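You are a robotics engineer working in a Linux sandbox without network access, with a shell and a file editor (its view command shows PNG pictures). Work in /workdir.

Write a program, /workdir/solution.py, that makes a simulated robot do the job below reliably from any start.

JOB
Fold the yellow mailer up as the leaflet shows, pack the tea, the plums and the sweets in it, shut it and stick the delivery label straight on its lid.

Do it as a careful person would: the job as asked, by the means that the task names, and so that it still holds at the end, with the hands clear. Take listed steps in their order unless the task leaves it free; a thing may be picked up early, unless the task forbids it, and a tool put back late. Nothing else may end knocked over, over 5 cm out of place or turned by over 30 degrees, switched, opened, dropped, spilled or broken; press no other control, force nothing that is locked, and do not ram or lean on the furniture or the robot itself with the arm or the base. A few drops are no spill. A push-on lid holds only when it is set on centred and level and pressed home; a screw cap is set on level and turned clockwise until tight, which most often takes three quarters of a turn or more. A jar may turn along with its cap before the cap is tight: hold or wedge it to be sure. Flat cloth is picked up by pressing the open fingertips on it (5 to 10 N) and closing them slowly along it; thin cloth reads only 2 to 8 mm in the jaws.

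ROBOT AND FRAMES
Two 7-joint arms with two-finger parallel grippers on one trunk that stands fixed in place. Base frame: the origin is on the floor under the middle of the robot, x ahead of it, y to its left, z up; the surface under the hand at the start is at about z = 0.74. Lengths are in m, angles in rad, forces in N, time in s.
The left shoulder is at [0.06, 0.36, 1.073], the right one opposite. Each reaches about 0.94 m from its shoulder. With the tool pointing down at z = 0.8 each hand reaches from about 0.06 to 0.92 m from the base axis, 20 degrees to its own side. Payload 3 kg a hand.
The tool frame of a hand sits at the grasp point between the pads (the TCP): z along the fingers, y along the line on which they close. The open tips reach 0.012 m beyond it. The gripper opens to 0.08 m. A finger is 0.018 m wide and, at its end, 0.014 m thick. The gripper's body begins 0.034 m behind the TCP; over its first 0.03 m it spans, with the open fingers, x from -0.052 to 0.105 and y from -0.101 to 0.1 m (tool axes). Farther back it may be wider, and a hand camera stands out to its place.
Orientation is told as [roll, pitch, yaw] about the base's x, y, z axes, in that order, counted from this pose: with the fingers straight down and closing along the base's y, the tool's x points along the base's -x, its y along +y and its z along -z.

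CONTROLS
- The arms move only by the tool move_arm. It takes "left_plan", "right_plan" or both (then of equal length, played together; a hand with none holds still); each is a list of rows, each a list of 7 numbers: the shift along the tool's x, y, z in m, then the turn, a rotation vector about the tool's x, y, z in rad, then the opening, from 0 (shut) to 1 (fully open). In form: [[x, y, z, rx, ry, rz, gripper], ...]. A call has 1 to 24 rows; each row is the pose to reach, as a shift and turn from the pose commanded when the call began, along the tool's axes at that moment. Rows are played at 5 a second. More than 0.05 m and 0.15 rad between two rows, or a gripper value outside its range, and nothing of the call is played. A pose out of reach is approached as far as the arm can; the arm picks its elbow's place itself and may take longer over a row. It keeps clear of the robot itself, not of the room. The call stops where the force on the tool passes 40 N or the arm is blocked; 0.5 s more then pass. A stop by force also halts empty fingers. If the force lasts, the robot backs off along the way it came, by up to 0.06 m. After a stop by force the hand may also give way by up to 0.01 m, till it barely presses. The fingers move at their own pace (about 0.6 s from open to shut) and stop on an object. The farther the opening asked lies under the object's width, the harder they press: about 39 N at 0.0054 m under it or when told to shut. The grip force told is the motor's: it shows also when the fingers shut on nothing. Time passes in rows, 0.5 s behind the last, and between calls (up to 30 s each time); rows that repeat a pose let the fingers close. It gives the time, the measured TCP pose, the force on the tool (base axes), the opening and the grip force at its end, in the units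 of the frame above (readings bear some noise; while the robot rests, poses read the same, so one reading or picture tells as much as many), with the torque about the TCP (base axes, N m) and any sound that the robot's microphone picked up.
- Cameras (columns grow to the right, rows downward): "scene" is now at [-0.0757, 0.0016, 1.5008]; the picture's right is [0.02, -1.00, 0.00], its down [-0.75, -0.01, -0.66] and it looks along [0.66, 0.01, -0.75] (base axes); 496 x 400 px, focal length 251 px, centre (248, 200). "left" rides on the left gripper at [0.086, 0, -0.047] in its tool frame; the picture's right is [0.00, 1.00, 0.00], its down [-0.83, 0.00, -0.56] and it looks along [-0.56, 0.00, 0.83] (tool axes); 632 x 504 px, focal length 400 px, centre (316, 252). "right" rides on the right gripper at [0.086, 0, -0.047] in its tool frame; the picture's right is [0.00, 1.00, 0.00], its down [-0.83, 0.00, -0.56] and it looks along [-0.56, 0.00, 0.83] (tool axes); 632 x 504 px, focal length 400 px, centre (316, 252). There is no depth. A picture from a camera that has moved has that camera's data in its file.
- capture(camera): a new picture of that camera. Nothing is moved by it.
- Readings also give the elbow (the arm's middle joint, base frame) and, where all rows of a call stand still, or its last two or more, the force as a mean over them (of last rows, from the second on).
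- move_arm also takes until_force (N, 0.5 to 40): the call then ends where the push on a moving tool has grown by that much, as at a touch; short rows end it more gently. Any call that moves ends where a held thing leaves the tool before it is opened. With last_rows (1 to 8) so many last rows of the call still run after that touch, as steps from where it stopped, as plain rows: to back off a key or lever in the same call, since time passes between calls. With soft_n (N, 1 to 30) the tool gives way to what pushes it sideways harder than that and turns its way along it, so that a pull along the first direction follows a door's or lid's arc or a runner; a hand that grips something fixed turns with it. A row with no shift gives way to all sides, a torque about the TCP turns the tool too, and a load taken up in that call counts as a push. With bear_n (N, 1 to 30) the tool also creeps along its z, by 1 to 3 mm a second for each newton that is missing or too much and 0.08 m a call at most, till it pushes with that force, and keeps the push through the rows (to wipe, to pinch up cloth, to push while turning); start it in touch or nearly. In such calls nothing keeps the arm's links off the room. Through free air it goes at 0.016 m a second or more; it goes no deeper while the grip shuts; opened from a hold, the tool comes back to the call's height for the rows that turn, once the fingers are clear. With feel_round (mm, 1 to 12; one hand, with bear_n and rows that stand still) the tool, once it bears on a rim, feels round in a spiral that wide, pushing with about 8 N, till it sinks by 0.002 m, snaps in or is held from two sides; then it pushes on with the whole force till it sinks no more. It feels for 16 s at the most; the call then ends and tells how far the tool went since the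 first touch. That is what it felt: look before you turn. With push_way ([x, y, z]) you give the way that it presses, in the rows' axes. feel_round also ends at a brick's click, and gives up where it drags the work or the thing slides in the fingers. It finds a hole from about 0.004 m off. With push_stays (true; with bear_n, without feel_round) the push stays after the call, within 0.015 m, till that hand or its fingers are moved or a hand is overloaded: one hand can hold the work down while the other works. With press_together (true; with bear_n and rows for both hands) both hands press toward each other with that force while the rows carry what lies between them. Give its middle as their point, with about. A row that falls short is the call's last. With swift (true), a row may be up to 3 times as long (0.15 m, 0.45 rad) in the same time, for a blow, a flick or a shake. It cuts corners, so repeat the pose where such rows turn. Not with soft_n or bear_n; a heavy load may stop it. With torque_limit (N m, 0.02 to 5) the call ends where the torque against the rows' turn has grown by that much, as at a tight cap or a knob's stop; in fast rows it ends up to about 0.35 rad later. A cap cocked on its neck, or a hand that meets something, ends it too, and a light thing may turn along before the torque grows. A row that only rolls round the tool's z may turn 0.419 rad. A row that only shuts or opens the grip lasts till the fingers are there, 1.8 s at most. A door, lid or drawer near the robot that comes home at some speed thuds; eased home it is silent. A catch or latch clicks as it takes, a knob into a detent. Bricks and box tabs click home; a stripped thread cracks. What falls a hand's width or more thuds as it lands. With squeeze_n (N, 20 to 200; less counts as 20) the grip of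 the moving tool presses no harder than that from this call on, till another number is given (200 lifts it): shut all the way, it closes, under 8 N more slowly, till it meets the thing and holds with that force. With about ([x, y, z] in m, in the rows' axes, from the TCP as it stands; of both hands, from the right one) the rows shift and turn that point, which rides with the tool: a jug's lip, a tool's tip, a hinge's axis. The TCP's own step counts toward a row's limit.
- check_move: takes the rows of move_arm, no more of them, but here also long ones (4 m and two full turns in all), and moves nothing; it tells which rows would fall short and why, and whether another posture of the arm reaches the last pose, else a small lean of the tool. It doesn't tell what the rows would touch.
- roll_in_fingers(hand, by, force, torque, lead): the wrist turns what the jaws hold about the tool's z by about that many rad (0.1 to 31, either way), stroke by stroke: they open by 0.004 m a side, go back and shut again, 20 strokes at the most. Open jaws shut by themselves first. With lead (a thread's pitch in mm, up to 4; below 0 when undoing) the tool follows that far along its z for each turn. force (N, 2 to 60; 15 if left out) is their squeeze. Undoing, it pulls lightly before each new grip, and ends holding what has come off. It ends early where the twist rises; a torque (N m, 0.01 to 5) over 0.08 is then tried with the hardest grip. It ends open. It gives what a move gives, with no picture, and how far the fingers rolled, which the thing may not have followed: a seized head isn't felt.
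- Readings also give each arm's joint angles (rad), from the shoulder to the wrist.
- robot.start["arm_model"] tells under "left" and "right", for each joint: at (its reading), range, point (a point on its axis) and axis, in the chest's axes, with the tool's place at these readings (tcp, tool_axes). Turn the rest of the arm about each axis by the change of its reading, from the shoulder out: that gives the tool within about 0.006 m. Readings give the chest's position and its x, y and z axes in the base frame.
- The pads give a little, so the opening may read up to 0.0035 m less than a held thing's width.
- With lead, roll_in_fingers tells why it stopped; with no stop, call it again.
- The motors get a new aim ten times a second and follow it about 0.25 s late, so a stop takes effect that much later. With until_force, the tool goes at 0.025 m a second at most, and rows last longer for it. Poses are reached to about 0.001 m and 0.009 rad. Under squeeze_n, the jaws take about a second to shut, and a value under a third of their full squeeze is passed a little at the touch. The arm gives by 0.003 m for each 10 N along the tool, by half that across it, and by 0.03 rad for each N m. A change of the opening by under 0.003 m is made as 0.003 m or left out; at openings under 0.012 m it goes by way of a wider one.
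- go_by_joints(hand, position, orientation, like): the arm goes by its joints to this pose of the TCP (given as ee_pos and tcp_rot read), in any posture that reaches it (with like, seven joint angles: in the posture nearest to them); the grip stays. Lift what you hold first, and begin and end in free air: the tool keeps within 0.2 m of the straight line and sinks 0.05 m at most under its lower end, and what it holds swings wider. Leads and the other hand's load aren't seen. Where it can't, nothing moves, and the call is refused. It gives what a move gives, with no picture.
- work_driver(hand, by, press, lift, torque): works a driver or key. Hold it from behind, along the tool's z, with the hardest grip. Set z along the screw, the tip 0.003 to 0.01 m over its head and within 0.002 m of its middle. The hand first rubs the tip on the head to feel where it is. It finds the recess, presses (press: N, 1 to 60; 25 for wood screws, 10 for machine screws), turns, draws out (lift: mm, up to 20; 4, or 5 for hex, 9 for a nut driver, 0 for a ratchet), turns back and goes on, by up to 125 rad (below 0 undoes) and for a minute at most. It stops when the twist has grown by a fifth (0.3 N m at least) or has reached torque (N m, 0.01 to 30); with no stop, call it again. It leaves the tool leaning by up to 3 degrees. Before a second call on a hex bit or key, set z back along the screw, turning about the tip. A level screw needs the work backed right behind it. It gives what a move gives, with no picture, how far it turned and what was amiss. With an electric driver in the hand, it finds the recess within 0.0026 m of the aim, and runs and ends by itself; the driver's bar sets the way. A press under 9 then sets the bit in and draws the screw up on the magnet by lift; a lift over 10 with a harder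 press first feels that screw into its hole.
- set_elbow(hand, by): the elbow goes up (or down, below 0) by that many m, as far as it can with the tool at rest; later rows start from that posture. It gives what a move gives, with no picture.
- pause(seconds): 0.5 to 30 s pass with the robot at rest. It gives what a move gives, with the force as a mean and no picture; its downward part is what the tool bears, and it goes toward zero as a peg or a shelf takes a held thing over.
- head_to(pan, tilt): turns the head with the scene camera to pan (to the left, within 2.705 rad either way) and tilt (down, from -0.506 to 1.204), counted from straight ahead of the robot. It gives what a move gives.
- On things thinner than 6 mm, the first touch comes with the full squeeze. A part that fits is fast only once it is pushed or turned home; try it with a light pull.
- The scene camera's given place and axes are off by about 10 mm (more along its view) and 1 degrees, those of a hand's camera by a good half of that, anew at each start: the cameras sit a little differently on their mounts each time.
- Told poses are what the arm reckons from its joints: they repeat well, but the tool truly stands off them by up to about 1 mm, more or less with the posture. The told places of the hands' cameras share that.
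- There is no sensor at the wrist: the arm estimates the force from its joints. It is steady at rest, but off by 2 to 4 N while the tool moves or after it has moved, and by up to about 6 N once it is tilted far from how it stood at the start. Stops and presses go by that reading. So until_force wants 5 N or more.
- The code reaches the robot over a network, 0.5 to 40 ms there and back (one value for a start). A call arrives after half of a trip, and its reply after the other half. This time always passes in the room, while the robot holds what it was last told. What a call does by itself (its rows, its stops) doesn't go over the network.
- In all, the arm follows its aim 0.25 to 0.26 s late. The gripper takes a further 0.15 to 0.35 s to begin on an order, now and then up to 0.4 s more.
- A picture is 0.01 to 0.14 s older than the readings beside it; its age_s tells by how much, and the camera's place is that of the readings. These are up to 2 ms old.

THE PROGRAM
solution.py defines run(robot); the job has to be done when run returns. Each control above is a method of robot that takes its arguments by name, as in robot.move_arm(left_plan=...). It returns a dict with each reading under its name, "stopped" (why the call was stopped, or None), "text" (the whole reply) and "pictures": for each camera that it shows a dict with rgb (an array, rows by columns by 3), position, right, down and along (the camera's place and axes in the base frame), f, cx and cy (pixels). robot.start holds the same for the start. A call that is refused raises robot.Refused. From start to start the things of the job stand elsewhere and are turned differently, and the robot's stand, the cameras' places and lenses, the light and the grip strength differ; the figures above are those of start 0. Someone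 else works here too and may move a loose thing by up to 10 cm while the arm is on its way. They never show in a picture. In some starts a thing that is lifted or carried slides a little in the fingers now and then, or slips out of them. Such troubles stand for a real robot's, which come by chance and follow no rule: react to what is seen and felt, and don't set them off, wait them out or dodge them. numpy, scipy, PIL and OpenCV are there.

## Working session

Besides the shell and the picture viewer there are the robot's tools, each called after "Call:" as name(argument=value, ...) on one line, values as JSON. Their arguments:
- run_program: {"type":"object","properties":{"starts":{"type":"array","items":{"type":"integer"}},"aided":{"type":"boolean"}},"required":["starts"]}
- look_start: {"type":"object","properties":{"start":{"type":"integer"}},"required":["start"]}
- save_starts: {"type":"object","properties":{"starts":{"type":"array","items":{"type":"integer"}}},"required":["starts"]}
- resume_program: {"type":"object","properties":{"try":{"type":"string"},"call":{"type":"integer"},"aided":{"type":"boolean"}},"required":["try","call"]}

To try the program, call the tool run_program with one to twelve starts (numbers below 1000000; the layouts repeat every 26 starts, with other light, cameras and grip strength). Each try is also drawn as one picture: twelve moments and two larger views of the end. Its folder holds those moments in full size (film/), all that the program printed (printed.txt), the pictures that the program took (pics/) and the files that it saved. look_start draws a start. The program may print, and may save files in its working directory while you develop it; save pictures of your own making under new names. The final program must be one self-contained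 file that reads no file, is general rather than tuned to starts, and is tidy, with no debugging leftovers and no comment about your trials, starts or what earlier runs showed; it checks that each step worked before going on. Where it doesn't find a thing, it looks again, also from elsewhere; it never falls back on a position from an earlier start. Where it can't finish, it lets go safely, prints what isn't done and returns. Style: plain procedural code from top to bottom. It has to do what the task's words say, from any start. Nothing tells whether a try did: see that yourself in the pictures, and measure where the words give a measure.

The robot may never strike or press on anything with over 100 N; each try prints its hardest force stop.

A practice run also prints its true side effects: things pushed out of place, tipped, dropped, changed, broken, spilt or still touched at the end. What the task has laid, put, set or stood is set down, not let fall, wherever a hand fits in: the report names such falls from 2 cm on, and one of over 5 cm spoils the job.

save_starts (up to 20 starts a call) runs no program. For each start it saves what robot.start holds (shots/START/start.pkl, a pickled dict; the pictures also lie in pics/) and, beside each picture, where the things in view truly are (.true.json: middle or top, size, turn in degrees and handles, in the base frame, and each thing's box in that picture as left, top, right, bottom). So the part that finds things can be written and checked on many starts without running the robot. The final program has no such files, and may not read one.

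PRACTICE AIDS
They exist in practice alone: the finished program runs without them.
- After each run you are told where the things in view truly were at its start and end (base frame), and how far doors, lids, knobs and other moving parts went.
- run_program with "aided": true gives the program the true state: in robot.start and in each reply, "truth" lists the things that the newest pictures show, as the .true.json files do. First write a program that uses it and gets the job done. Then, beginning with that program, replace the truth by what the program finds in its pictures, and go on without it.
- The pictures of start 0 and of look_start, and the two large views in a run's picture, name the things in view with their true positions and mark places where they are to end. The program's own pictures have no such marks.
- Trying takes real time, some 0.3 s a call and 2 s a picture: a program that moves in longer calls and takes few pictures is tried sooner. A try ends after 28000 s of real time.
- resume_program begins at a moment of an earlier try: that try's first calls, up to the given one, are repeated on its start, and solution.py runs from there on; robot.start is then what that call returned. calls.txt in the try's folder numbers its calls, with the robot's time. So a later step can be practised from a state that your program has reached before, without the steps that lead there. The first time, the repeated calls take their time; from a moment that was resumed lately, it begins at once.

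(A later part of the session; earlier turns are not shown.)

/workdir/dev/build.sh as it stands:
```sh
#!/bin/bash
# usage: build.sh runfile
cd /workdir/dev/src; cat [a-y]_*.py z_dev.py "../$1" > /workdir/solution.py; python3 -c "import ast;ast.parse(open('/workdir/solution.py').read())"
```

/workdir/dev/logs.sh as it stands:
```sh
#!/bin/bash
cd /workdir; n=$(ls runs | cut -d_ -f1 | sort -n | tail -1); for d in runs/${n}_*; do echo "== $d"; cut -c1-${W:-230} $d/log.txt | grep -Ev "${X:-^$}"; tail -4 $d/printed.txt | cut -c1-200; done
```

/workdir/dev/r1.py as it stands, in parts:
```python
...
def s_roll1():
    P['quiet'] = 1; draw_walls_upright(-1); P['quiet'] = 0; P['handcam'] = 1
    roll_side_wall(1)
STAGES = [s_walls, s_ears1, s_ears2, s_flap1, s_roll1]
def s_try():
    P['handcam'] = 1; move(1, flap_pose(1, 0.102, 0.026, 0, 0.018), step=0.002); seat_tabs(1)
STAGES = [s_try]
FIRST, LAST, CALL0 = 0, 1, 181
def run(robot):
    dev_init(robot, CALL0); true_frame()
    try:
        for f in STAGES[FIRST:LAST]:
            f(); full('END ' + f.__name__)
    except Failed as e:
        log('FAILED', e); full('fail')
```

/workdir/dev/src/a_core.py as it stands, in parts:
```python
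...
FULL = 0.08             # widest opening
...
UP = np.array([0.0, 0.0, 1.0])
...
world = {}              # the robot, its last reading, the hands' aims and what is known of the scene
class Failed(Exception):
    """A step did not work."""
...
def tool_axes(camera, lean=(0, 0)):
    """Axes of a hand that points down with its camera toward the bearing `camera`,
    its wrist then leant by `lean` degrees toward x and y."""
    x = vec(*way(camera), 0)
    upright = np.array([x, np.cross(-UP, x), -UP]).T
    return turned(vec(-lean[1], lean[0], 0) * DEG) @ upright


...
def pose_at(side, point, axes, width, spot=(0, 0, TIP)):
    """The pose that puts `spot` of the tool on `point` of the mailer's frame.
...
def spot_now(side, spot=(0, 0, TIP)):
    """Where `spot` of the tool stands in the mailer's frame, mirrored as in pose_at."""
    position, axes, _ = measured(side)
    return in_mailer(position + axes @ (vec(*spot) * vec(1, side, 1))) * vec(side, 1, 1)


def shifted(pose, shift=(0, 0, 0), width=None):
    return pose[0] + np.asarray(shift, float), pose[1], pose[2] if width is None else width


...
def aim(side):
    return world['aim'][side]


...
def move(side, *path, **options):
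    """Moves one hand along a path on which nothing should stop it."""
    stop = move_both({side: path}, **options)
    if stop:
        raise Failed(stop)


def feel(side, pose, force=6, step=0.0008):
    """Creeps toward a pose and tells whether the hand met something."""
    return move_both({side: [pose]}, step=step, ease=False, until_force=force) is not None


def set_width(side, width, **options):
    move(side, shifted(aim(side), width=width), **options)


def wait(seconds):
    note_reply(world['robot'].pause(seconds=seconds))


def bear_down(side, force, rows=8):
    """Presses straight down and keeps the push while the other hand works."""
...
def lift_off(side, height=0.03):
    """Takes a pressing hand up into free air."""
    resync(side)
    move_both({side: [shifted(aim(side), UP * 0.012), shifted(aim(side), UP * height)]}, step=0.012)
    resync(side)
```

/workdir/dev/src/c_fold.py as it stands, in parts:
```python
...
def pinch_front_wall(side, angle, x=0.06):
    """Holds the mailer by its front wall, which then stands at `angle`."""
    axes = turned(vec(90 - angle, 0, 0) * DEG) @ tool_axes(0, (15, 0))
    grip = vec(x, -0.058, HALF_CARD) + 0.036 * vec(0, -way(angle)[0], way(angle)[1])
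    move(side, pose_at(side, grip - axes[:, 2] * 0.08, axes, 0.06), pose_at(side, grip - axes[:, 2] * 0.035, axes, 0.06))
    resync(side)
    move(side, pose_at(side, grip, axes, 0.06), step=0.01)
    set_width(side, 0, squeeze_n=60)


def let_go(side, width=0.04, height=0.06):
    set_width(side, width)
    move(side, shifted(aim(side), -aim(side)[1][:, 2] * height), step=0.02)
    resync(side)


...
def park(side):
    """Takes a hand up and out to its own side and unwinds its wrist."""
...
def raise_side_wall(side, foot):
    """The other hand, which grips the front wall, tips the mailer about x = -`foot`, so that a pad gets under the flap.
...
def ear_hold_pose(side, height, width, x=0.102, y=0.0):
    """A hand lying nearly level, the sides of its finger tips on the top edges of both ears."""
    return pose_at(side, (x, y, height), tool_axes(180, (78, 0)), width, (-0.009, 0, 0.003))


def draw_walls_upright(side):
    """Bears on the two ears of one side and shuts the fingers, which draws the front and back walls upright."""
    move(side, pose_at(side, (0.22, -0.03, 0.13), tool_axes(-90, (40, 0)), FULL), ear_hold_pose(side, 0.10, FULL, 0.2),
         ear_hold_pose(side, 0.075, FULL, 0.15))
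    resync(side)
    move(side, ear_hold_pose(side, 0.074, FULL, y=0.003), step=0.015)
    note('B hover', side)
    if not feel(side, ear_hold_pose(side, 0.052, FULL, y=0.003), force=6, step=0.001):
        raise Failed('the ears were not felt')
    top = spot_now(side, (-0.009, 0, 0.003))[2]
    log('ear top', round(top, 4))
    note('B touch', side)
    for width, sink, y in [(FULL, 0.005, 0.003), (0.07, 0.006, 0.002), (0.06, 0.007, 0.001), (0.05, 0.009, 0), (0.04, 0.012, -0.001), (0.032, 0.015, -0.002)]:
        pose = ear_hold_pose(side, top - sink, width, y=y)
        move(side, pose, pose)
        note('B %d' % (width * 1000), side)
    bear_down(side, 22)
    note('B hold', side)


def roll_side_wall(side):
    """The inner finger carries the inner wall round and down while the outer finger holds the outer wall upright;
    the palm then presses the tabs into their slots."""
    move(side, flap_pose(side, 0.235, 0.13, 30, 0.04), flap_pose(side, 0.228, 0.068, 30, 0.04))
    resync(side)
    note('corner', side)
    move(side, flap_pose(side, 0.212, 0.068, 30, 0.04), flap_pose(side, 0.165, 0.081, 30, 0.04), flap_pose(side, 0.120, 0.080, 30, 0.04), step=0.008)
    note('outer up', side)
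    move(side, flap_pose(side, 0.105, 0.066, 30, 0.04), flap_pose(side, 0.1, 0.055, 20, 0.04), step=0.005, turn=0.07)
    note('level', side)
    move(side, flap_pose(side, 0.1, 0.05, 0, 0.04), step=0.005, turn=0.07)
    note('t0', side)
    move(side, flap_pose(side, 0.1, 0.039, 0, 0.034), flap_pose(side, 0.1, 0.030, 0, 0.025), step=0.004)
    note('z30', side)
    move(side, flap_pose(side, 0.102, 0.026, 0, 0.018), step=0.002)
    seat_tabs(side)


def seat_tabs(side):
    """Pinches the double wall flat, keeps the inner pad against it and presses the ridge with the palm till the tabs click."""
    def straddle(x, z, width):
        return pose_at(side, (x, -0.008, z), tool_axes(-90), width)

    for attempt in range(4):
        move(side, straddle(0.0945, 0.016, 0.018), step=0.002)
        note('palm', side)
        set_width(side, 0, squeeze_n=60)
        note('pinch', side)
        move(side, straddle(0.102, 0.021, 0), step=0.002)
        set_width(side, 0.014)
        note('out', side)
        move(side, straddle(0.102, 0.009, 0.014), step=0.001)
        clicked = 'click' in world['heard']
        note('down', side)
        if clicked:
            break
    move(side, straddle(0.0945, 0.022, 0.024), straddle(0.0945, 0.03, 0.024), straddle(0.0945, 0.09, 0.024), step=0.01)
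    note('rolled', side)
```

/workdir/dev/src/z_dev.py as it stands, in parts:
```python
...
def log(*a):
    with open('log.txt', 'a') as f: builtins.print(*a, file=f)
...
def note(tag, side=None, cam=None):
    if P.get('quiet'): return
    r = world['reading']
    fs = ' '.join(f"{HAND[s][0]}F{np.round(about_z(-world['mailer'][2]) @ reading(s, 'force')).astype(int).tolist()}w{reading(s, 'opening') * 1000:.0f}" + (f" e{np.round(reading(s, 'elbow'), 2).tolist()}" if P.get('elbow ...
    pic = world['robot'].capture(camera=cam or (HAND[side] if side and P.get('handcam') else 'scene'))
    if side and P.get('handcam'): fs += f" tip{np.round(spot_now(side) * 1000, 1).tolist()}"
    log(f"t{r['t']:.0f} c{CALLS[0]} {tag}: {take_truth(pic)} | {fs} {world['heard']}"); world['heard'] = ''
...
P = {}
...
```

Call:
resume_program(try="052_start7", call=181, aided=true)

```text
start 7: the program ran to its end; ended at 362 s after 45 calls; force stops 0; side effects: order box left front ear is still touched; order box left back ear is still touched; picture: runs/053_start7/film.png
truly, at the start (base frame, m): yellow mailer middle [0.483, -0.07, 0.741], turned -92.0 degrees; tea middle [0.6, 0.191, 0.752], turned 150.0 degrees; yellow mailer inside top [0.487, -0.07, 0.743], turned -92.0 degrees; plums middle [0.604, 0.305, 0.751], turned 93.0 degrees; sweets middle [0.434, 0.243, 0.749], turned 127.0 degrees; delivery label middle [0.54, -0.504, 0.815], turned -68.0 degrees; yellow mailer right lid wing middle [0.654, -0.186, 0.741], turned to 0.0 degrees (shut 90.0, open 0.0); yellow mailer right back ear middle [0.565, -0.193, 0.741], turned to 0.0 degrees (shut 90.0, open 0.0); yellow mailer lid middle [0.657, -0.076, 0.741], turned to -0.0 degrees (shut 90.0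, open 0.0); yellow mailer back wall middle [0.571, -0.073, 0.741], turned to -0.0 degrees (shut 90.0, open 0.0); yellow mailer right outer wall middle [0.478, -0.199, 0.741], turned to -0.0 degrees (shut 90.0, open 0.0); yellow mailer tuck flap middle [0.74, -0.08, 0.741], turned to -0.0 degrees (shut 90.0, open 0.0); yellow mailer right inner wall middle [0.475, -0.266, 0.741], turned to 0.0 degrees (shut 90.0, open 0.0); yellow mailer left inner wall middle [0.491, 0.126, 0.741], turned to 0.0 degrees (shut 90.0, open 0.0); yellow mailer left lid wing middle [0.662, 0.033, 0.741], turned to 0.0 degrees (shut 90.0, open 0.0); yellow mailer left wall top middle [0.489, 0.093, 0.741], turned to 0.0 degrees (shut 90.0, open 0.0)
truly, at the end (base frame, m): yellow mailer middle [0.477, -0.105, 0.742], turned -91.0 degrees; yellow mailer inside top [0.481, -0.105, 0.743], turned -91.0 degrees; sweets middle [0.434, 0.243, 0.749], turned 127.0 degrees; delivery label middle [0.54, -0.504, 0.815], turned -68.0 degrees; yellow mailer right wall top middle [0.477, -0.2, 0.805], turned to 66.2 degrees (shut 90.0, open 0.0); yellow mailer left front ear middle [0.447, -0.003, 0.77], turned to 76.6 degrees (shut 90.0, open 0.0); yellow mailer left back ear middle [0.511, -0.003, 0.77], turned to 73.8 degrees (shut 90.0, open 0.0); yellow mailer right inner wall middle [0.477, -0.193, 0.776], turned to 106.0 degrees (shut 90.0, open 0.0); yellow mailer right lid wing middle [0.532, -0.214, 0.86], turned to -0.9 degrees (shut 90.0, open 0.0); yellow mailer left outer wall middle [0.479, 0.024, 0.742], turned to 0.3 degrees (shut 90.0, open 0.0); yellow mailer right outer wall middle [0.476, -0.203, 0.773], turned to 89.9 degrees (shut 90.0, open 0.0); yellow mailer right front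 ear middle [0.445, -0.199, 0.771], turned to 89.6 degrees (shut 90.0, open 0.0); yellow mailer left lid wing middle [0.533, 0.005, 0.859], turned to 1.3 degrees (shut 90.0, open 0.0); yellow mailer right back ear middle [0.508, -0.2, 0.771], turned to 89.6 degrees (shut 90.0, open 0.0); yellow mailer lid middle [0.532, -0.105, 0.859], turned to -0.4 degrees (shut 90.0, open 0.0); yellow mailer front wall middle [0.421, -0.104, 0.772], turned to 91.5 degrees (shut 90.0, open 0.0)
truly, parts that move: yellow mailer right lid wing turns from 90 (shut) to 0 (open) degrees: 0 at the start, -0.9 to 0.1 on the way, -0.9 at the end; yellow mailer right back ear turns from 90 (shut) to 0 (open) degrees: 0 at the start, 0 to 90.3 on the way, 89.6 at the end; yellow mailer lid turns from 90 (shut) to 0 (open) degrees: -0 at the start, -0.4 to 0.1 on the way, -0.4 at the end; yellow mailer back wall turns from 90 (shut) to 0 (open) degrees: -0 at the start, -0 to 90.7 on the way, 90.7 at the end; yellow mailer right outer wall turns from 90 (shut) to 0 (open) degrees: -0 at the start, -0 to 90.6 on the way, 89.9 at the end; yellow mailer tuck flap turns from 90 (shut) to 0 (open) degrees: -0 at the start, -0 to -0 on the way, -0 at the end; yellow mailer right inner wall turns from 90 (shut) to 0 (open) degrees: 0 at the start, 0 to 139.1 on the way, 106 at the end; yellow mailer left inner wall turns from 90 (shut) to 0 (open) degrees: 0 at the start, 0 to 0.3 on the way, 0.3 at the end
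```

```bash
cd /workdir && W=230 dev/logs.sh
```

```text
== runs/053_start7
   STOP 184 stopped in row 1 (right hand): the held thing left the tool; the commanded pose is now the measured one
   STOP 185 stopped in row 7 (right hand): the held thing left the tool; the commanded pose is now the measured one
t326 c187 palm: M[0.478, -0.1, 0.741]y-90t0 Rinn=128 Rout=90 Rfe=90 Rtop=39 Rbe=90 Lfe=85 Lbe=82 | lF[-1, 1, 22]w30 rF[-7, -3, 18]w18 tip[91.0, -7.5, 22.3] 
t327 c189 pinch: M[0.478, -0.1, 0.741]y-90t0 Rinn=128 Rout=91 Rfe=90 Rtop=45 Rbe=90 Lfe=85 Lbe=82 | lF[-1, 0, 22]w30 rF[-3, -3, 17]w13 tip[93.1, -7.3, 22.0] 
t330 c192 out: M[0.478, -0.104, 0.742]y-90t0 Rout=90 Rinn=122 Rfe=90 Rtop=53 Rbe=90 Lfe=80 Lbe=78 | lF[1, 0, 22]w31 rF[-2, 1, -2]w14 tip[98.8, -8.0, 21.6] 
t333 c194 down: M[0.478, -0.104, 0.741]y-90t0 Rout=90 Rinn=108 Rfe=90 Rtop=70 Rbe=90 Lfe=79 Lbe=77 | lF[1, 1, 21]w31 rF[-4, -8, 34]w14 tip[99.7, -7.6, 20.1] 
t334 c196 palm: M[0.478, -0.104, 0.741]y-90t0 Rinn=108 Rout=90 Rfe=90 Rtop=70 Rbe=90 Lfe=79 Lbe=76 | lF[0, 0, 21]w31 rF[9, -3, 14]w18 tip[98.0, -7.0, 20.2] 
t336 c198 pinch: M[0.478, -0.104, 0.741]y-90t0 Rout=90 Rinn=109 Rfe=90 Rtop=70 Rbe=90 Lfe=78 Lbe=76 | lF[0, 0, 22]w31 rF[10, -3, 18]w10 tip[98.8, -6.7, 19.7] 
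t339 c201 out: M[0.478, -0.104, 0.742]y-90t0 Rout=90 Rinn=110 Rfe=90 Rtop=67 Rbe=90 Lfe=78 Lbe=76 | lF[0, 0, 22]w31 rF[-2, 0, 0]w14 tip[99.0, -7.5, 20.5] 
t342 c203 down: M[0.478, -0.104, 0.741]y-90t0 Rout=90 Rinn=110 Rfe=90 Rtop=69 Rbe=90 Lfe=78 Lbe=76 | lF[1, 1, 21]w32 rF[-1, -7, 33]w14 tip[101.5, -7.0, 20.0] 
t343 c205 palm: M[0.478, -0.104, 0.741]y-90t0 Rinn=110 Rout=90 Rfe=90 Rtop=69 Rbe=90 Lfe=78 Lbe=75 | lF[0, 0, 22]w32 rF[9, -3, 14]w18 tip[98.2, -6.2, 20.0] 
t344 c207 pinch: M[0.478, -0.104, 0.741]y-90t0 Rout=90 Rinn=111 Rfe=90 Rtop=69 Rbe=90 Lfe=78 Lbe=75 | lF[0, 0, 22]w32 rF[10, -3, 13]w9 tip[99.3, -6.2, 20.1] 
t347 c210 out: M[0.478, -0.105, 0.742]y-90t0 Rout=90 Rinn=110 Rfe=90 Rtop=67 Rbe=90 Lfe=78 Lbe=75 | lF[0, -1, 22]w32 rF[0, 0, -2]w14 tip[99.6, -7.4, 20.9] 
t350 c212 down: M[0.478, -0.105, 0.741]y-90t0 Rout=90 Rinn=110 Rfe=90 Rtop=69 Rbe=90 Lfe=77 Lbe=75 | lF[0, 1, 21]w32 rF[2, -7, 33]w14 tip[101.6, -7.0, 20.2] 
t352 c214 palm: M[0.478, -0.105, 0.741]y-90t0 Rinn=109 Rout=90 Rfe=90 Rtop=70 Rbe=90 Lfe=77 Lbe=75 | lF[0, 0, 22]w32 rF[10, -2, 14]w18 tip[98.5, -6.4, 20.0] 
t353 c216 pinch: M[0.478, -0.104, 0.741]y-90t0 Rout=90 Rinn=111 Rfe=90 Rtop=69 Rbe=90 Lfe=77 Lbe=75 | lF[-1, 0, 22]w32 rF[10, -2, 14]w9 tip[99.1, -6.1, 20.2] 
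t357 c219 out: M[0.477, -0.105, 0.742]y-91t0 Rout=90 Rinn=110 Rfe=90 Rtop=67 Rbe=90 Lfe=77 Lbe=74 | lF[0, 0, 22]w32 rF[-2, 0, -2]w14 tip[99.7, -7.4, 21.1] 
t360 c221 down: M[0.477, -0.105, 0.741]y-91t0 Rout=90 Rinn=109 Rfe=90 Rtop=69 Rbe=90 Lfe=77 Lbe=74 | lF[1, 1, 21]w32 rF[-1, -7, 34]w14 tip[100.9, -6.6, 20.0] 
t362 c223 rolled: M[0.477, -0.105, 0.742]y-91t0 Rtop=66 Lfe=77 Lbe=74 Rinn=106 Rout=90 Rfe=90 Rbe=90 | lF[0, -1, 22]w32 rF[0, 0, -4]w24 tip[95.2, -7.4, 89.7] 
t362 c226 END s_try: M[0.477, -0.105, 0.742]y-91t0 Rinn=106 Rout=90 Rtop=66 Rfe=90 Rbe=90 Lfe=77 Lbe=74 front=92 
```

```bash
cd /workdir && python3 - <<'E'
s=open('dev/src/c_fold.py').read()
s=s.replace("(0.04, 0.012, -0.001), (0.032, 0.015, -0.002)]:","(0.04, 0.012, -0.001), (0.030, 0.015, -0.002), (0.038, 0.015, -0.002)]:")
s=s.replace("""        set_width(side, 0, squeeze_n=60)
        note('pinch', side)
        move(side, straddle(0.102, 0.021, 0), step=0.002)
        set_width(side, 0.014)
""","""        set_width(side, 0, squeeze_n=60)
        note('pinch', side)
        move(side, straddle(0.100, 0.021, 0), step=0.002)
        set_width(side, 0.013)
""").replace("straddle(0.102, 0.009, 0.014)","straddle(0.100, 0.009, 0.013)").replace("for attempt in range(4):\n        move(side, straddle(0.0945","for attempt in range(3):\n        move(side, straddle(0.0945")
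open('dev/src/c_fold.py','w').write(s)
s=open('dev/r1.py').read()
s=s.replace("STAGES = [s_try]\nFIRST, LAST, CALL0 = 0, 1, 181","FIRST, LAST, CALL0 = 4, 5, 159").replace("P['quiet'] = 0; P['handcam'] = 1","P['quiet'] = 0; note('B'); P['handcam'] = 1")
open('dev/r1.py','w').write(s)
E
dev/build.sh r1.py
```

```text
(no output)
```

Call:
resume_program(try="050_start7", call=159, aided=true)

```text
start 7: the program ran to its end; ended at 350 s after 56 calls; force stops 0; side effects: order box left front ear is still touched; order box left back ear is still touched; picture: runs/054_start7/film.png
truly, at the start (base frame, m): yellow mailer middle [0.483, -0.07, 0.741], turned -92.0 degrees; tea middle [0.6, 0.191, 0.752], turned 150.0 degrees; yellow mailer inside top [0.487, -0.07, 0.743], turned -92.0 degrees; plums middle [0.604, 0.305, 0.751], turned 93.0 degrees; sweets middle [0.434, 0.243, 0.749], turned 127.0 degrees; delivery label middle [0.54, -0.504, 0.815], turned -68.0 degrees; yellow mailer right lid wing middle [0.654, -0.186, 0.741], turned to 0.0 degrees (shut 90.0, open 0.0); yellow mailer right back ear middle [0.565, -0.193, 0.741], turned to 0.0 degrees (shut 90.0, open 0.0); yellow mailer lid middle [0.657, -0.076, 0.741], turned to -0.0 degrees (shut 90.0, open 0.0); yellow mailer back wall middle [0.571, -0.073, 0.741], turned to -0.0 degrees (shut 90.0, open 0.0); yellow mailer right outer wall middle [0.478, -0.199, 0.741], turned to -0.0 degrees (shut 90.0, open 0.0); yellow mailer tuck flap middle [0.74, -0.08, 0.741], turned to -0.0 degrees (shut 90.0, open 0.0); yellow mailer right inner wall middle [0.475, -0.266, 0.741], turned to 0.0 degrees (shut 90.0, open 0.0); yellow mailer left inner wall middle [0.491, 0.126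, 0.741], turned to 0.0 degrees (shut 90.0, open 0.0); yellow mailer left lid wing middle [0.662, 0.033, 0.741], turned to 0.0 degrees (shut 90.0, open 0.0); yellow mailer left wall top middle [0.489, 0.093, 0.741], turned to 0.0 degrees (shut 90.0, open 0.0)
truly, at the end (base frame, m): yellow mailer middle [0.479, -0.105, 0.742], turned -91.0 degrees; yellow mailer inside top [0.483, -0.105, 0.744], turned -91.0 degrees; sweets middle [0.434, 0.243, 0.749], turned 127.0 degrees; delivery label middle [0.54, -0.504, 0.815], turned -68.0 degrees; yellow mailer right inner wall middle [0.478, -0.212, 0.806], turned to 71.7 degrees (shut 90.0, open 0.0); yellow mailer left front ear middle [0.448, -0.002, 0.77], turned to 72.9 degrees (shut 90.0, open 0.0); yellow mailer left back ear middle [0.519, -0.002, 0.774], turned to 70.2 degrees (shut 90.0, open 0.0); yellow mailer right wall top middle [0.477, -0.241, 0.795], turned to 39.4 degrees (shut 90.0, open 0.0); yellow mailer left outer wall middle [0.48, 0.024, 0.742], turned to 1.5 degrees (shut 90.0, open 0.0); yellow mailer right front ear middle [0.447, -0.201, 0.771], turned to 88.0 degrees (shut 90.0, open 0.0); yellow mailer right back ear middle [0.515, -0.204, 0.776], turned to 81.6 degrees (shut 90.0, open 0.0); yellow mailer right outer wall middle [0.478, -0.222, 0.767], turned to 51.7 degrees (shut 90.0, open 0.0); yellow mailer right lid wing middle [0.555, -0.215, 0.859], turned to 0.1 degrees (shut 90.0, open 0.0); yellow mailer left lid wing middle [0.556, 0.004, 0.858], turned to 1.3 degrees (shut 90.0, open 0.0); yellow mailer front wall middle [0.422, -0.104, 0.772], turned to 91.6 degrees (shut 90.0, open 0.0); yellow mailer lid middle [0.556, -0.105, 0.858], turned to -0.4 degrees (shut 90.0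, open 0.0)
truly, parts that move: yellow mailer right lid wing turns from 90 (shut) to 0 (open) degrees: 0 at the start, 0 to 0.1 on the way, 0.1 at the end; yellow mailer right back ear turns from 90 (shut) to 0 (open) degrees: 0 at the start, 0 to 91.3 on the way, 81.6 at the end; yellow mailer lid turns from 90 (shut) to 0 (open) degrees: -0 at the start, -0.4 to 0.1 on the way, -0.4 at the end; yellow mailer back wall turns from 90 (shut) to 0 (open) degrees: -0 at the start, -0 to 91.4 on the way, 76.2 at the end; yellow mailer right outer wall turns from 90 (shut) to 0 (open) degrees: -0 at the start, -0 to 90.5 on the way, 51.7 at the end; yellow mailer tuck flap turns from 90 (shut) to 0 (open) degrees: -0 at the start, -0 to -0 on the way, -0 at the end; yellow mailer right inner wall turns from 90 (shut) to 0 (open) degrees: 0 at the start, 0 to 123.7 on the way, 71.7 at the end; yellow mailer left inner wall turns from 90 (shut) to 0 (open) degrees: 0 at the start, 0 to 0.3 on the way, 0.3 at the end
```

```bash
cd /workdir && W=230 dev/logs.sh
```

```text
== runs/054_start7
ear top 0.065
t309 c172 B: M[0.479, -0.1, 0.741]y-90t0 Lfe=83 Lbe=81 front=90 back=76 Rinn=31 | lF[-3, -3, 21]w36 rF[-1, 2, -2]w30 
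t312 c174 corner: M[0.479, -0.1, 0.741]y-90t0 Lfe=84 Lbe=81 Rinn=31 Rtop=4 Rout=38 front=90 | lF[-3, -3, 21]w36 rF[-1, 1, -1]w40 tip[209.8, -8.2, 79.1] 
t316 c176 outer up: M[0.479, -0.1, 0.742]y-90t0 Rinn=41 Rtop=8 Lfe=84 Lbe=81 Rout=83 Rfe=89 Rbe=88 | lF[-1, -1, 22]w36 rF[1, 3, 0]w40 tip[103.5, -7.8, 89.6] 
t318 c178 level: M[0.479, -0.1, 0.741]y-90t0 Rtop=16 Rinn=79 Rout=89 Lfe=84 Rfe=90 Lbe=81 Rbe=89 | lF[-1, -1, 22]w36 rF[-1, 2, 3]w40 tip[81.9, -7.5, 61.5] 
t319 c180 t0: M[0.479, -0.1, 0.741]y-90t0 Rinn=107 Rtop=14 Rout=89 Rfe=89 Lfe=84 Lbe=81 Rbe=89 | lF[-1, -1, 22]w36 rF[0, -2, 2]w40 tip[81.1, -7.2, 49.6] 
t321 c182 z30: M[0.479, -0.1, 0.741]y-90t0 Rinn=124 Rout=90 Rtop=24 Rfe=90 Rbe=90 Lfe=84 Lbe=81 | lF[-2, -2, 22]w36 rF[-1, 0, 17]w27 tip[86.3, -7.0, 35.3] 
t324 c185 palm: M[0.479, -0.1, 0.741]y-90t0 Rinn=122 Rout=90 Rfe=90 Rtop=40 Rbe=90 Lfe=84 Lbe=80 | lF[-2, -4, 22]w34 rF[-8, 0, 22]w22 tip[89.0, -7.0, 22.5] 
t325 c187 pinch: M[0.479, -0.1, 0.741]y-90t0 Rinn=122 Rout=90 Rfe=90 Rtop=41 Rbe=90 Lfe=84 Lbe=80 | lF[-2, -4, 22]w34 rF[-9, -1, 15]w21 tip[89.6, -7.0, 22.3] 
t328 c190 out: M[0.479, -0.105, 0.742]y-91t0 Rinn=122 Rout=90 Rfe=90 Rtop=48 Rbe=90 Lfe=75 Lbe=72 | lF[-2, -1, 22]w36 rF[2, 1, -1]w15 tip[97.0, -7.6, 22.5] 
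t331 c192 down: M[0.479, -0.105, 0.741]y-91t0 Rinn=114 Rout=90 Rfe=90 Rtop=59 Rbe=90 Lfe=74 Lbe=71 | lF[-2, -2, 21]w35 rF[-2, -4, 34]w14 tip[97.7, -6.9, 21.0] 
t333 c194 palm: M[0.479, -0.105, 0.741]y-91t0 Rinn=106 Rout=90 Rfe=92 Rtop=64 Rbe=91 Lfe=74 Lbe=71 | lF[-3, -3, 21]w35 rF[6, -2, 15]w18 tip[96.2, -7.0, 20.5] 
t334 c196 pinch: M[0.479, -0.105, 0.741]y-91t0 Rout=90 Rinn=111 Rfe=90 Rtop=69 Rbe=90 Lfe=74 Lbe=70 | lF[-4, -3, 21]w34 rF[14, -5, 16]w9 tip[100.3, -7.2, 20.0] 
t336 c199 out: M[0.479, -0.105, 0.741]y-91t0 Rout=90 Rinn=115 Rfe=90 Rtop=61 Rbe=90 Lfe=73 Lbe=70 | lF[-4, -3, 22]w35 rF[-2, -1, 2]w14 tip[99.6, -7.7, 21.0] 
t339 c201 down: M[0.479, -0.105, 0.741]y-91t0 Rout=90 Rinn=106 Rfe=90 Rtop=69 Rbe=90 Lfe=73 Lbe=70 | lF[-4, -3, 22]w35 rF[1, -4, 34]w13 tip[98.8, -7.2, 20.2] 
t341 c203 palm: M[0.479, -0.105, 0.741]y-91t0 Rinn=107 Rout=90 Rfe=90 Rtop=69 Rbe=90 Lfe=72 Lbe=69 | lF[-5, -3, 22]w34 rF[9, -3, 16]w18 tip[97.4, -7.0, 20.1] 
t342 c205 pinch: M[0.479, -0.105, 0.741]y-91t0 Rout=90 Rinn=111 Rfe=90 Rtop=69 Rbe=90 Lfe=72 Lbe=69 | lF[-5, -3, 22]w35 rF[14, -2, 16]w9 tip[100.2, -6.9, 19.9] 
t345 c208 out: M[0.479, -0.105, 0.741]y-91t0 Rout=90 Rinn=113 Rfe=90 Rtop=64 Rbe=90 Lfe=72 Lbe=69 | lF[-5, -3, 23]w35 rF[-1, 0, -1]w14 tip[99.9, -7.4, 20.6] 
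t348 c210 down: M[0.479, -0.105, 0.741]y-91t0 Rout=90 Rinn=107 Rfe=90 Rtop=70 Rbe=90 Lfe=72 Lbe=69 | lF[-4, -2, 22]w35 rF[3, -6, 34]w13 tip[99.0, -6.7, 20.1] 
t350 c212 rolled: M[0.479, -0.105, 0.742]y-91t0 Rinn=72 Lfe=73 Lbe=70 Rtop=39 Rfe=88 Rbe=82 Rout=52 | lF[-4, 0, 23]w36 rF[-1, 1, -4]w24 tip[95.0, -7.5, 88.8] 
t350 c215 END s_roll1: M[0.479, -0.105, 0.742]y-91t0 Rinn=72 Rtop=39 Rout=52 Rbe=82 Rfe=88 Lfe=73 Lbe=70 front=92 back=76 
```

```bash
cd /workdir && python3 - <<'E'
s=open('dev/src/c_fold.py').read()
a=s.index("    move(side, ear_hold_pose(side, 0.074, FULL, y=0.003)"); b=s.index("def roll_side_wall")
s=s[:a]+'''    for y, widths in [(0.004, [FULL, 0.07, 0.06, 0.05, 0.04]), (0, [FULL, 0.07, 0.06, 0.05, 0.04, 0.047])]:
        move(side, shifted(aim(side), UP * (world['table'] + 0.085 - aim(side)[0][2])), step=0.01)
        move(side, ear_hold_pose(side, 0.072, FULL, y=y), step=0.015)
        note('B hover', side)
        if not feel(side, ear_hold_pose(side, 0.052, FULL, y=y), force=6, step=0.001):
            raise Failed('the ears were not felt')
        top = spot_now(side, (-0.009, 0, 0.003))[2]
        log('ear top', round(top, 4))
        for index, width in enumerate(widths):
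            done = min(index / 4, 1)
            pose = ear_hold_pose(side, top - 0.006 - 0.007 * done, width, y=y * (1 - done))
            move(side, pose, pose)
            if index > 2: note('B %d' % (width * 1000), side)
        if y: wait(3)
    bear_down(side, 22)
    note('B hold', side)


'''+s[b:]
a=s.index("    for attempt in range(3):\n        move(side, straddle(0.0945"); b=s.index("        clicked = ")
s=s[:a]+'''    for attempt in range(3):
        move(side, straddle(0.0945, 0.021, 0.018), step=0.002)
        set_width(side, 0, squeeze_n=60)
        note('pinch', side)
        move(side, straddle(0.0945, 0.014, 0), step=0.002)
        note('palm', side)
        set_width(side, 0.014)
        note('open', side)
        move(side, straddle(0.0945, 0.009, 0.014), step=0.001)
'''+s[b:]
open('dev/src/c_fold.py','w').write(s)
s=open('dev/r1.py').read()
s=s.replace("P['quiet'] = 1; draw_walls_upright(-1); P['quiet'] = 0; note('B');","draw_walls_upright(-1);")
open('dev/r1.py','w').write(s)
E
dev/build.sh r1.py
```

```text
(no output)
```

Call:
resume_program(try="050_start7", call=159, aided=true)

```text
start 7: the program ran to its end; ended at 355 s after 67 calls; force stops 1, the hardest at 42 N; side effects: order box left front ear is still touched; order box left back ear is still touched; order box right inner is still touched; order box right roll is still touched; picture: runs/055_start7/film.png
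truly, at the start (base frame, m): yellow mailer middle [0.483, -0.07, 0.741], turned -92.0 degrees; tea middle [0.6, 0.191, 0.752], turned 150.0 degrees; yellow mailer inside top [0.487, -0.07, 0.743], turned -92.0 degrees; plums middle [0.604, 0.305, 0.751], turned 93.0 degrees; sweets middle [0.434, 0.243, 0.749], turned 127.0 degrees; delivery label middle [0.54, -0.504, 0.815], turned -68.0 degrees; yellow mailer right lid wing middle [0.654, -0.186, 0.741], turned to 0.0 degrees (shut 90.0, open 0.0); yellow mailer right back ear middle [0.565, -0.193, 0.741], turned to 0.0 degrees (shut 90.0, open 0.0); yellow mailer lid middle [0.657, -0.076, 0.741], turned to -0.0 degrees (shut 90.0, open 0.0); yellow mailer back wall middle [0.571, -0.073, 0.741], turned to -0.0 degrees (shut 90.0, open 0.0); yellow mailer right outer wall middle [0.478, -0.199, 0.741], turned to -0.0 degrees (shut 90.0, open 0.0); yellow mailer tuck flap middle [0.74, -0.08, 0.741], turned to -0.0 degrees (shut 90.0, open 0.0); yellow mailer right inner wall middle [0.475, -0.266, 0.741], turned to 0.0 degrees (shut 90.0, open 0.0); yellow mailer left inner wall middle [0.491, 0.126, 0.741], turned to 0.0 degrees (shut 90.0, open 0.0); yellow mailer left lid wing middle [0.662, 0.033, 0.741], turned to 0.0 degrees (shut 90.0, open 0.0); yellow mailer left wall top middle [0.489, 0.093, 0.741], turned to 0.0 degrees (shut 90.0, open 0.0)
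truly, at the end (base frame, m): yellow mailer middle [0.481, -0.102, 0.741], turned -90.0 degrees; yellow mailer inside top [0.485, -0.102, 0.743], turned -90.0 degrees; sweets middle [0.434, 0.243, 0.749], turned 127.0 degrees; delivery label middle [0.54, -0.504, 0.815], turned -68.0 degrees; yellow mailer right outer wall middle [0.481, -0.2, 0.772], turned to 89.9 degrees (shut 90.0, open 0.0); yellow mailer right inner wall middle [0.481, -0.19, 0.776], turned to 107.4 degrees (shut 90.0, open 0.0); yellow mailer right front ear middle [0.449, -0.197, 0.77], turned to 89.6 degrees (shut 90.0, open 0.0); yellow mailer right wall top middle [0.481, -0.197, 0.804], turned to 64.2 degrees (shut 90.0, open 0.0); yellow mailer right back ear middle [0.516, -0.197, 0.773], turned to 89.6 degrees (shut 90.0, open 0.0); yellow mailer left back ear middle [0.517, -0.004, 0.773], turned to 83.9 degrees (shut 90.0, open 0.0); yellow mailer left front ear middle [0.45, -0.004, 0.77], turned to 83.7 degrees (shut 90.0, open 0.0); yellow mailer left outer wall middle [0.482, 0.027, 0.742], turned to 0.1 degrees (shut 90.0, open 0.0); yellow mailer left lid wing middle [0.549, 0.007, 0.859], turned to 1.3 degrees (shut 90.0, open 0.0); yellow mailer front wall middle [0.424, -0.102, 0.772], turned to 90.4 degrees (shut 90.0, open 0.0); yellow mailer back wall middle [0.542, -0.102, 0.772], turned to 84.9 degrees (shut 90.0, open 0.0); yellow mailer right lid wing middle [0.549, -0.212, 0.859], turned to 0.1 degrees (shut 90.0, open 0.0)
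truly, parts that move: yellow mailer right lid wing turns from 90 (shut) to 0 (open) degrees: 0 at the start, 0 to 0.1 on the way, 0.1 at the end; yellow mailer right back ear turns from 90 (shut) to 0 (open) degrees: 0 at the start, 0 to 91.3 on the way, 89.6 at the end; yellow mailer lid turns from 90 (shut) to 0 (open) degrees: -0 at the start, -0.5 to 0.2 on the way, 0 at the end; yellow mailer back wall turns from 90 (shut) to 0 (open) degrees: -0 at the start, -0 to 92.4 on the way, 84.9 at the end; yellow mailer right outer wall turns from 90 (shut) to 0 (open) degrees: -0 at the start, -0 to 90.5 on the way, 89.9 at the end; yellow mailer tuck flap turns from 90 (shut) to 0 (open) degrees: -0 at the start, -0 to -0 on the way, 0 at the end; yellow mailer right inner wall turns from 90 (shut) to 0 (open) degrees: 0 at the start, 0 to 137.5 on the way, 107.4 at the end; yellow mailer left inner wall turns from 90 (shut) to 0 (open) degrees: 0 at the start, 0 to 0.3 on the way, 0.2 at the end
```

```bash
cd /workdir && W=230 dev/logs.sh
```

```text
== runs/055_start7
t297 c164 B hover: M[0.479, -0.1, 0.741]y-90t0 Lbe=81 Lfe=82 back=63 front=72 Rinn=31 | lF[-3, 0, -5]w80 rF[0, 0, -2]w30 
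ear top 0.0652
t303 c170 B 50: M[0.479, -0.1, 0.741]y-90t0 Lbe=82 Lfe=83 back=78 front=85 Rinn=31 | lF[-5, -1, 16]w49 rF[0, 0, -2]w30 
t304 c172 B 40: M[0.479, -0.1, 0.741]y-90t0 Lbe=83 Lfe=84 back=85 front=88 | lF[-4, -3, 17]w39 rF[0, 0, -2]w30 
t310 c176 B hover: M[0.479, -0.102, 0.741]y-90t0 Lfe=82 Lbe=81 front=76 back=74 Rinn=31 | lF[-1, 0, -4]w80 rF[0, 0, -1]w30 
ear top 0.0648
t317 c182 B 50: M[0.479, -0.102, 0.741]y-90t0 Lbe=81 Lfe=82 front=92 back=87 Rinn=31 | lF[-6, -2, 15]w49 rF[-1, 1, -1]w30 
t318 c184 B 40: M[0.481, -0.102, 0.741]y-90t0 Lfe=82 Lbe=81 front=92 back=92 | lF[-6, -1, 17]w42 rF[-1, 1, -1]w30 
t320 c186 B 47: M[0.481, -0.102, 0.741]y-91t0 Lfe=82 Lbe=81 front=88 back=86 Rinn=31 | lF[-2, 0, 1]w47 rF[0, 1, -1]w30 
t322 c188 B hold: M[0.481, -0.102, 0.741]y-91t0 Lfe=82 Lbe=82 front=90 back=86 Rinn=31 | lF[-5, -1, 21]w46 rF[0, 1, 0]w30 
t325 c190 corner: M[0.481, -0.102, 0.741]y-91t0 Lfe=83 Lbe=82 Rinn=31 Rtop=4 Rout=39 front=91 | lF[-5, -1, 22]w45 rF[-2, 2, 1]w40 tip[210.6, -7.5, 78.5] 
t329 c192 outer up: M[0.481, -0.102, 0.741]y-91t0 Rinn=40 Rtop=8 Lfe=83 Lbe=83 Rout=85 Rfe=89 Rbe=89 | lF[-4, 0, 21]w45 rF[0, 1, 0]w40 tip[102.5, -8.2, 90.2] 
t331 c194 level: M[0.481, -0.102, 0.741]y-90t0 Rtop=17 Rinn=74 Rout=90 Lfe=83 Lbe=83 Rfe=90 Rbe=90 | lF[-3, 0, 22]w45 rF[3, -1, 4]w41 tip[82.2, -8.1, 63.3] 
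t333 c196 t0: M[0.481, -0.102, 0.741]y-91t0 Rinn=102 Rtop=16 Rout=90 Rfe=90 Lfe=83 Lbe=83 Rbe=90 | lF[-4, 0, 22]w45 rF[3, 0, 3]w41 tip[81.1, -7.4, 51.7] 
t334 c198 z30: M[0.481, -0.102, 0.741]y-90t0 Rinn=138 Rout=90 Rtop=13 Rfe=90 Rbe=90 Lfe=84 Lbe=83 | lF[-4, 0, 22]w45 rF[3, 0, 2]w26 tip[88.3, -7.5, 31.4] 
t339 c202 pinch: M[0.481, -0.102, 0.741]y-90t0 Rinn=125 Rout=90 Rfe=90 Rtop=50 Rbe=90 Lfe=84 Lbe=83 | lF[-4, 0, 22]w45 rF[3, 1, 4]w11 tip[95.6, -7.4, 22.1] 
t341 c204 palm: M[0.481, -0.102, 0.741]y-90t0 Rout=90 Rinn=121 Rfe=90 Rtop=59 Rbe=90 Lfe=84 Lbe=83 | lF[-3, 1, 21]w45 rF[6, -1, 21]w9 tip[96.9, -7.2, 21.3] 
t342 c206 open: M[0.481, -0.102, 0.741]y-90t0 Rinn=104 Rout=90 Rfe=91 Rtop=70 Rbe=91 Lfe=84 Lbe=83 | lF[-4, 0, 21]w45 rF[5, -2, 16]w14 tip[94.2, -7.3, 19.9] 
t343 c208 down: M[0.481, -0.102, 0.741]y-90t0 Rinn=104 Rout=90 Rfe=91 Rtop=70 Rbe=91 Lfe=84 Lbe=83 | lF[-3, 1, 21]w45 rF[6, -6, 31]w14 tip[94.2, -7.2, 19.8] 
t346 c211 pinch: M[0.481, -0.102, 0.741]y-90t0 Rout=90 Rinn=119 Rfe=90 Rtop=61 Rbe=90 Lfe=84 Lbe=84 | lF[-3, 0, 21]w45 rF[4, 1, 1]w9 tip[96.7, -7.6, 21.0] 
t348 c213 palm: M[0.481, -0.102, 0.741]y-90t0 Rout=90 Rinn=119 Rfe=90 Rtop=61 Rbe=90 Lfe=84 Lbe=84 | lF[-4, -1, 24]w45 rF[7, -3, 20]w9 tip[96.7, -7.5, 21.0] 
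t349 c215 open: M[0.481, -0.102, 0.741]y-90t0 Rout=90 Rinn=104 Rfe=90 Rtop=70 Rbe=90 Lfe=84 Lbe=84 | lF[-3, -1, 21]w45 rF[5, -3, 16]w14 tip[94.5, -7.5, 19.9] 
t350 c217 down: M[0.481, -0.102, 0.741]y-90t0 Rinn=104 Rout=90 Rfe=90 Rtop=70 Rbe=90 Lfe=84 Lbe=84 | lF[-3, 0, 21]w45 rF[8, -6, 32]w14 tip[94.3, -7.4, 19.8] 
t353 c220 pinch: M[0.481, -0.102, 0.742]y-90t0 Rout=90 Rinn=118 Rfe=90 Rtop=62 Rbe=90 Lfe=84 Lbe=84 | lF[-3, 1, 20]w45 rF[5, 0, -1]w9 tip[96.5, -8.0, 20.9] 
t354 c222 palm: M[0.481, -0.102, 0.741]y-90t0 Rout=90 Rinn=118 Rfe=90 Rtop=62 Rbe=90 Lfe=84 Lbe=84 | lF[-3, 1, 23]w45 rF[7, -4, 20]w9 tip[96.4, -8.0, 20.9] 
   STOP 223 stopped in row 1 (right hand): the force on the tool passed its limit at 42 N (the readings are from after the stop); the commanded pose is now the me
FAILED stopped in row 1 (right hand): the force on the tool passed its limit at 42 N (the readings are from after the stop); the commanded pose is now the measured one
t355 c226 fail: M[0.481, -0.102, 0.741]y-90t0 Rinn=107 Rtop=64 Rout=90 Rbe=90 Rfe=90 Lbe=84 Lfe=84 back=85 front=90 
```

```bash
cd /workdir && python3 - <<'E'
s=open('dev/src/c_fold.py').read()
a=s.index("    for attempt in range(3):\n        move(side, straddle(0.0945"); b=s.index("    note('rolled', side)")
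s=s[:a]+'''    middle = 0.0945
    for attempt in range(3):
        move(side, straddle(middle, 0.021, 0.018), step=0.002)
        set_width(side, 0, squeeze_n=60)
        middle = 2 * spot_now(side)[0] - middle
        note('pinch %.4f' % middle, side)
        move(side, straddle(middle, 0.014, 0), straddle(middle, 0.0195, 0), step=0.002)
        set_width(side, 0.020)
        move(side, straddle(middle + 0.008, 0.0195, 0.020), step=0.002)
        note('out', side)
        move(side, straddle(middle + 0.008, 0.011, 0.020), step=0.001)
        clicked = 'click' in world['heard']
        note('down', side)
        if not clicked:
            set_width(side, 0.015)
            clicked = 'click' in world['heard']
            note('closed', side)
        if clicked:
            break
    move(side, straddle(middle, 0.022, 0.024), straddle(middle, 0.03, 0.024), straddle(middle, 0.09, 0.024), step=0.01)
'''+s[b:]
open('dev/src/c_fold.py','w').write(s)
s=open('dev/r1.py').read()
s=s.replace("FIRST, LAST, CALL0 = 4, 5, 159","STAGES = [s_try]\nFIRST, LAST, CALL0 = 0, 1, 198")
open('dev/r1.py','w').write(s)
E
dev/build.sh r1.py
```

```text
(no output)
```

Call:
resume_program(try="055_start7", call=198, aided=true)

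```text
start 7: the program ran to its end; ended at 361 s after 28 calls; force stops 0; side effects: order box left front ear is still touched; order box left back ear is still touched; picture: runs/056_start7/film.png
truly, at the start (base frame, m): yellow mailer middle [0.483, -0.07, 0.741], turned -92.0 degrees; tea middle [0.6, 0.191, 0.752], turned 150.0 degrees; yellow mailer inside top [0.487, -0.07, 0.743], turned -92.0 degrees; plums middle [0.604, 0.305, 0.751], turned 93.0 degrees; sweets middle [0.434, 0.243, 0.749], turned 127.0 degrees; delivery label middle [0.54, -0.504, 0.815], turned -68.0 degrees; yellow mailer right lid wing middle [0.654, -0.186, 0.741], turned to 0.0 degrees (shut 90.0, open 0.0); yellow mailer right back ear middle [0.565, -0.193, 0.741], turned to 0.0 degrees (shut 90.0, open 0.0); yellow mailer lid middle [0.657, -0.076, 0.741], turned to -0.0 degrees (shut 90.0, open 0.0); yellow mailer back wall middle [0.571, -0.073, 0.741], turned to -0.0 degrees (shut 90.0, open 0.0); yellow mailer right outer wall middle [0.478, -0.199, 0.741], turned to -0.0 degrees (shut 90.0, open 0.0); yellow mailer tuck flap middle [0.74, -0.08, 0.741], turned to -0.0 degrees (shut 90.0, open 0.0); yellow mailer right inner wall middle [0.475, -0.266, 0.741], turned to 0.0 degrees (shut 90.0, open 0.0); yellow mailer left inner wall middle [0.491, 0.126, 0.741], turned to 0.0 degrees (shut 90.0, open 0.0); yellow mailer left lid wing middle [0.662, 0.033, 0.741], turned to 0.0 degrees (shut 90.0, open 0.0); yellow mailer left wall top middle [0.489, 0.093, 0.741], turned to 0.0 degrees (shut 90.0, open 0.0)
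truly, at the end (base frame, m): yellow mailer middle [0.481, -0.102, 0.741], turned -90.0 degrees; yellow mailer inside top [0.485, -0.102, 0.743], turned -90.0 degrees; sweets middle [0.434, 0.243, 0.749], turned 127.0 degrees; delivery label middle [0.54, -0.504, 0.815], turned -68.0 degrees; yellow mailer right wall top middle [0.48, -0.197, 0.803], turned to 82.1 degrees (shut 90.0, open 0.0); yellow mailer left front ear middle [0.45, -0.004, 0.77], turned to 83.5 degrees (shut 90.0, open 0.0); yellow mailer left back ear middle [0.516, -0.005, 0.772], turned to 83.0 degrees (shut 90.0, open 0.0); yellow mailer right inner wall middle [0.48, -0.194, 0.773], turned to 97.2 degrees (shut 90.0, open 0.0); yellow mailer right outer wall middle [0.48, -0.201, 0.772], turned to 89.6 degrees (shut 90.0, open 0.0); yellow mailer left outer wall middle [0.482, 0.027, 0.742], turned to 0.1 degrees (shut 90.0, open 0.0); yellow mailer right lid wing middle [0.544, -0.212, 0.859], turned to 0.1 degrees (shut 90.0, open 0.0); yellow mailer right front ear middle [0.449, -0.197, 0.77], turned to 89.5 degrees (shut 90.0, open 0.0); yellow mailer right back ear middle [0.514, -0.198, 0.772], turned to 89.5 degrees (shut 90.0, open 0.0); yellow mailer left lid wing middle [0.546, 0.007, 0.859], turned to 1.3 degrees (shut 90.0, open 0.0); yellow mailer lid middle [0.545, -0.103, 0.858], turned to 0.0 degrees (shut 90.0, open 0.0); yellow mailer front wall middle [0.424, -0.102, 0.772], turned to 90.9 degrees (shut 90.0, open 0.0)
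truly, parts that move: yellow mailer right lid wing turns from 90 (shut) to 0 (open) degrees: 0 at the start, 0 to 0.1 on the way, 0.1 at the end; yellow mailer right back ear turns from 90 (shut) to 0 (open) degrees: 0 at the start, 0 to 90 on the way, 89.5 at the end; yellow mailer lid turns from 90 (shut) to 0 (open) degrees: -0 at the start, -0.5 to 0.2 on the way, 0 at the end; yellow mailer back wall turns from 90 (shut) to 0 (open) degrees: -0 at the start, -0 to 92.4 on the way, 85.8 at the end; yellow mailer right outer wall turns from 90 (shut) to 0 (open) degrees: -0 at the start, -0 to 90.5 on the way, 89.6 at the end; yellow mailer tuck flap turns from 90 (shut) to 0 (open) degrees: -0 at the start, -0 to -0 on the way, 0 at the end; yellow mailer right inner wall turns from 90 (shut) to 0 (open) degrees: 0 at the start, 0 to 137.5 on the way, 97.2 at the end; yellow mailer left inner wall turns from 90 (shut) to 0 (open) degrees: 0 at the start, 0 to 0.3 on the way, 0.2 at the end
```

```bash
cd /workdir && W=230 dev/logs.sh
```

```text
== runs/056_start7
   STOP 201 stopped in row 2 (right hand): the held thing left the tool; the commanded pose is now the measured one
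t340 c204 pinch 0.0942: M[0.481, -0.102, 0.741]y-90t0 Rout=90 Rinn=126 Rfe=90 Rtop=51 Rbe=90 Lfe=84 Lbe=83 | lF[-3, 0, 21]w45 rF[-3, 1, 2]w10 tip[94.4, -8.7, 21.9] 
t345 c208 out: M[0.481, -0.102, 0.741]y-90t0 Rout=90 Rinn=123 Rfe=90 Rtop=54 Rbe=90 Lfe=84 Lbe=83 | lF[-3, -1, 22]w45 rF[-10, -1, 5]w21 tip[98.8, -8.7, 21.6] 
t347 c210 down: M[0.481, -0.102, 0.741]y-90t0 Rout=90 Rinn=108 Rfe=90 Rtop=70 Rbe=90 Lfe=84 Lbe=83 | lF[-2, 0, 21]w45 rF[-6, -5, 24]w20 tip[98.5, -8.5, 20.0] 
t348 c212 closed: M[0.481, -0.102, 0.741]y-90t0 Rout=90 Rinn=108 Rfe=90 Rtop=70 Rbe=90 Lfe=84 Lbe=83 | lF[-2, 0, 21]w45 rF[-8, -4, 25]w17 tip[97.8, -8.5, 19.9] 
t352 c215 pinch 0.0958: M[0.481, -0.102, 0.742]y-90t0 Rout=90 Rinn=118 Rfe=90 Rtop=62 Rbe=90 Lfe=84 Lbe=83 | lF[-3, -1, 22]w45 rF[0, -1, -2]w9 tip[95.0, -8.1, 21.0] 
t356 c219 out: M[0.481, -0.102, 0.741]y-90t0 Rout=90 Rinn=119 Rfe=90 Rtop=60 Rbe=90 Lfe=84 Lbe=83 | lF[-2, 0, 21]w45 rF[-8, 0, 3]w21 tip[101.0, -8.1, 20.9] 
t359 c221 down: M[0.481, -0.102, 0.741]y-90t0 Rout=90 Rinn=98 Rfe=90 Rtop=82 Rbe=90 Lfe=84 Lbe=83 | lF[-2, -1, 21]w45 rF[-7, -2, 20]w20 tip[100.4, -7.9, 18.5] click, click
t361 c223 rolled: M[0.481, -0.102, 0.741]y-90t0 Rtop=82 Lfe=84 Lbe=83 Rinn=97 Rout=90 Rfe=90 Rbe=90 | lF[-3, -1, 22]w45 rF[-2, 0, -2]w24 tip[96.3, -8.3, 89.8] 
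t361 c226 END s_try: M[0.481, -0.102, 0.741]y-90t0 Rinn=97 Rout=90 Rtop=82 Rfe=90 Rbe=90 Lfe=84 Lbe=83 front=91 
```

```bash
cd /workdir
python3 - <<'E'
s=open('dev/src/c_fold.py').read()
a=s.index("    middle = 0.0945\n"); b=s.index("    move(side, straddle(middle, 0.022, 0.024)")
s=s[:a]+'''    middle = 0.0945
    move(side, straddle(middle, 0.021, 0.018), step=0.002)
    move(side, straddle(middle, 0.011, 0.018), step=0.0012)
    note('creased', side)
    for attempt in range(4):
        if 'click' in world['heard']:
            break
        move(side, straddle(middle, 0.0205, 0.018), step=0.002)
        set_width(side, 0, squeeze_n=60)
        middle = spot_now(side)[0]
        note('pinch %.4f' % middle, side)
        set_width(side, 0.020)
        move(side, straddle(middle + 0.0085, 0.0195, 0.020), step=0.002)
        note('out', side)
        move(side, straddle(middle + 0.0085, 0.010, 0.020), step=0.001)
        log('heard', world['heard'])
'''+s[b:]
open('dev/src/c_fold.py','w').write(s)
s=open('dev/r1.py').read()
a=s.index("STAGES = [s_walls"); b=s.index("def run(")
s=s[:a]+'''def s_free1():
    lift_off(-1, 0.04); move(-1, ear_hold_pose(-1, 0.12, 0.05, 0.16), pose_at(-1, (0.22, -0.03, 0.15), tool_axes(-90, (30, 0)), 0.05)); park(-1)
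def s_flap2():
    pinch_front_wall(1, 88, 0.065)
    note('pinched')
    raise_side_wall(-1, 0.0995)
def s_roll2():
    P['handcam'] = 1
    roll_side_wall(-1)
    P['handcam'] = 0
    let_go(1, 0.03); park(1); park(-1)
STAGES = [s_walls, s_ears1, s_ears2, s_flap1, s_roll1, s_free1, s_flap2, s_roll2]
FIRST, LAST, CALL0 = 5, 8, 226
'''+s[b:]
open('dev/r1.py','w').write(s)
E
dev/build.sh r1.py
```

```text
(no output)
```

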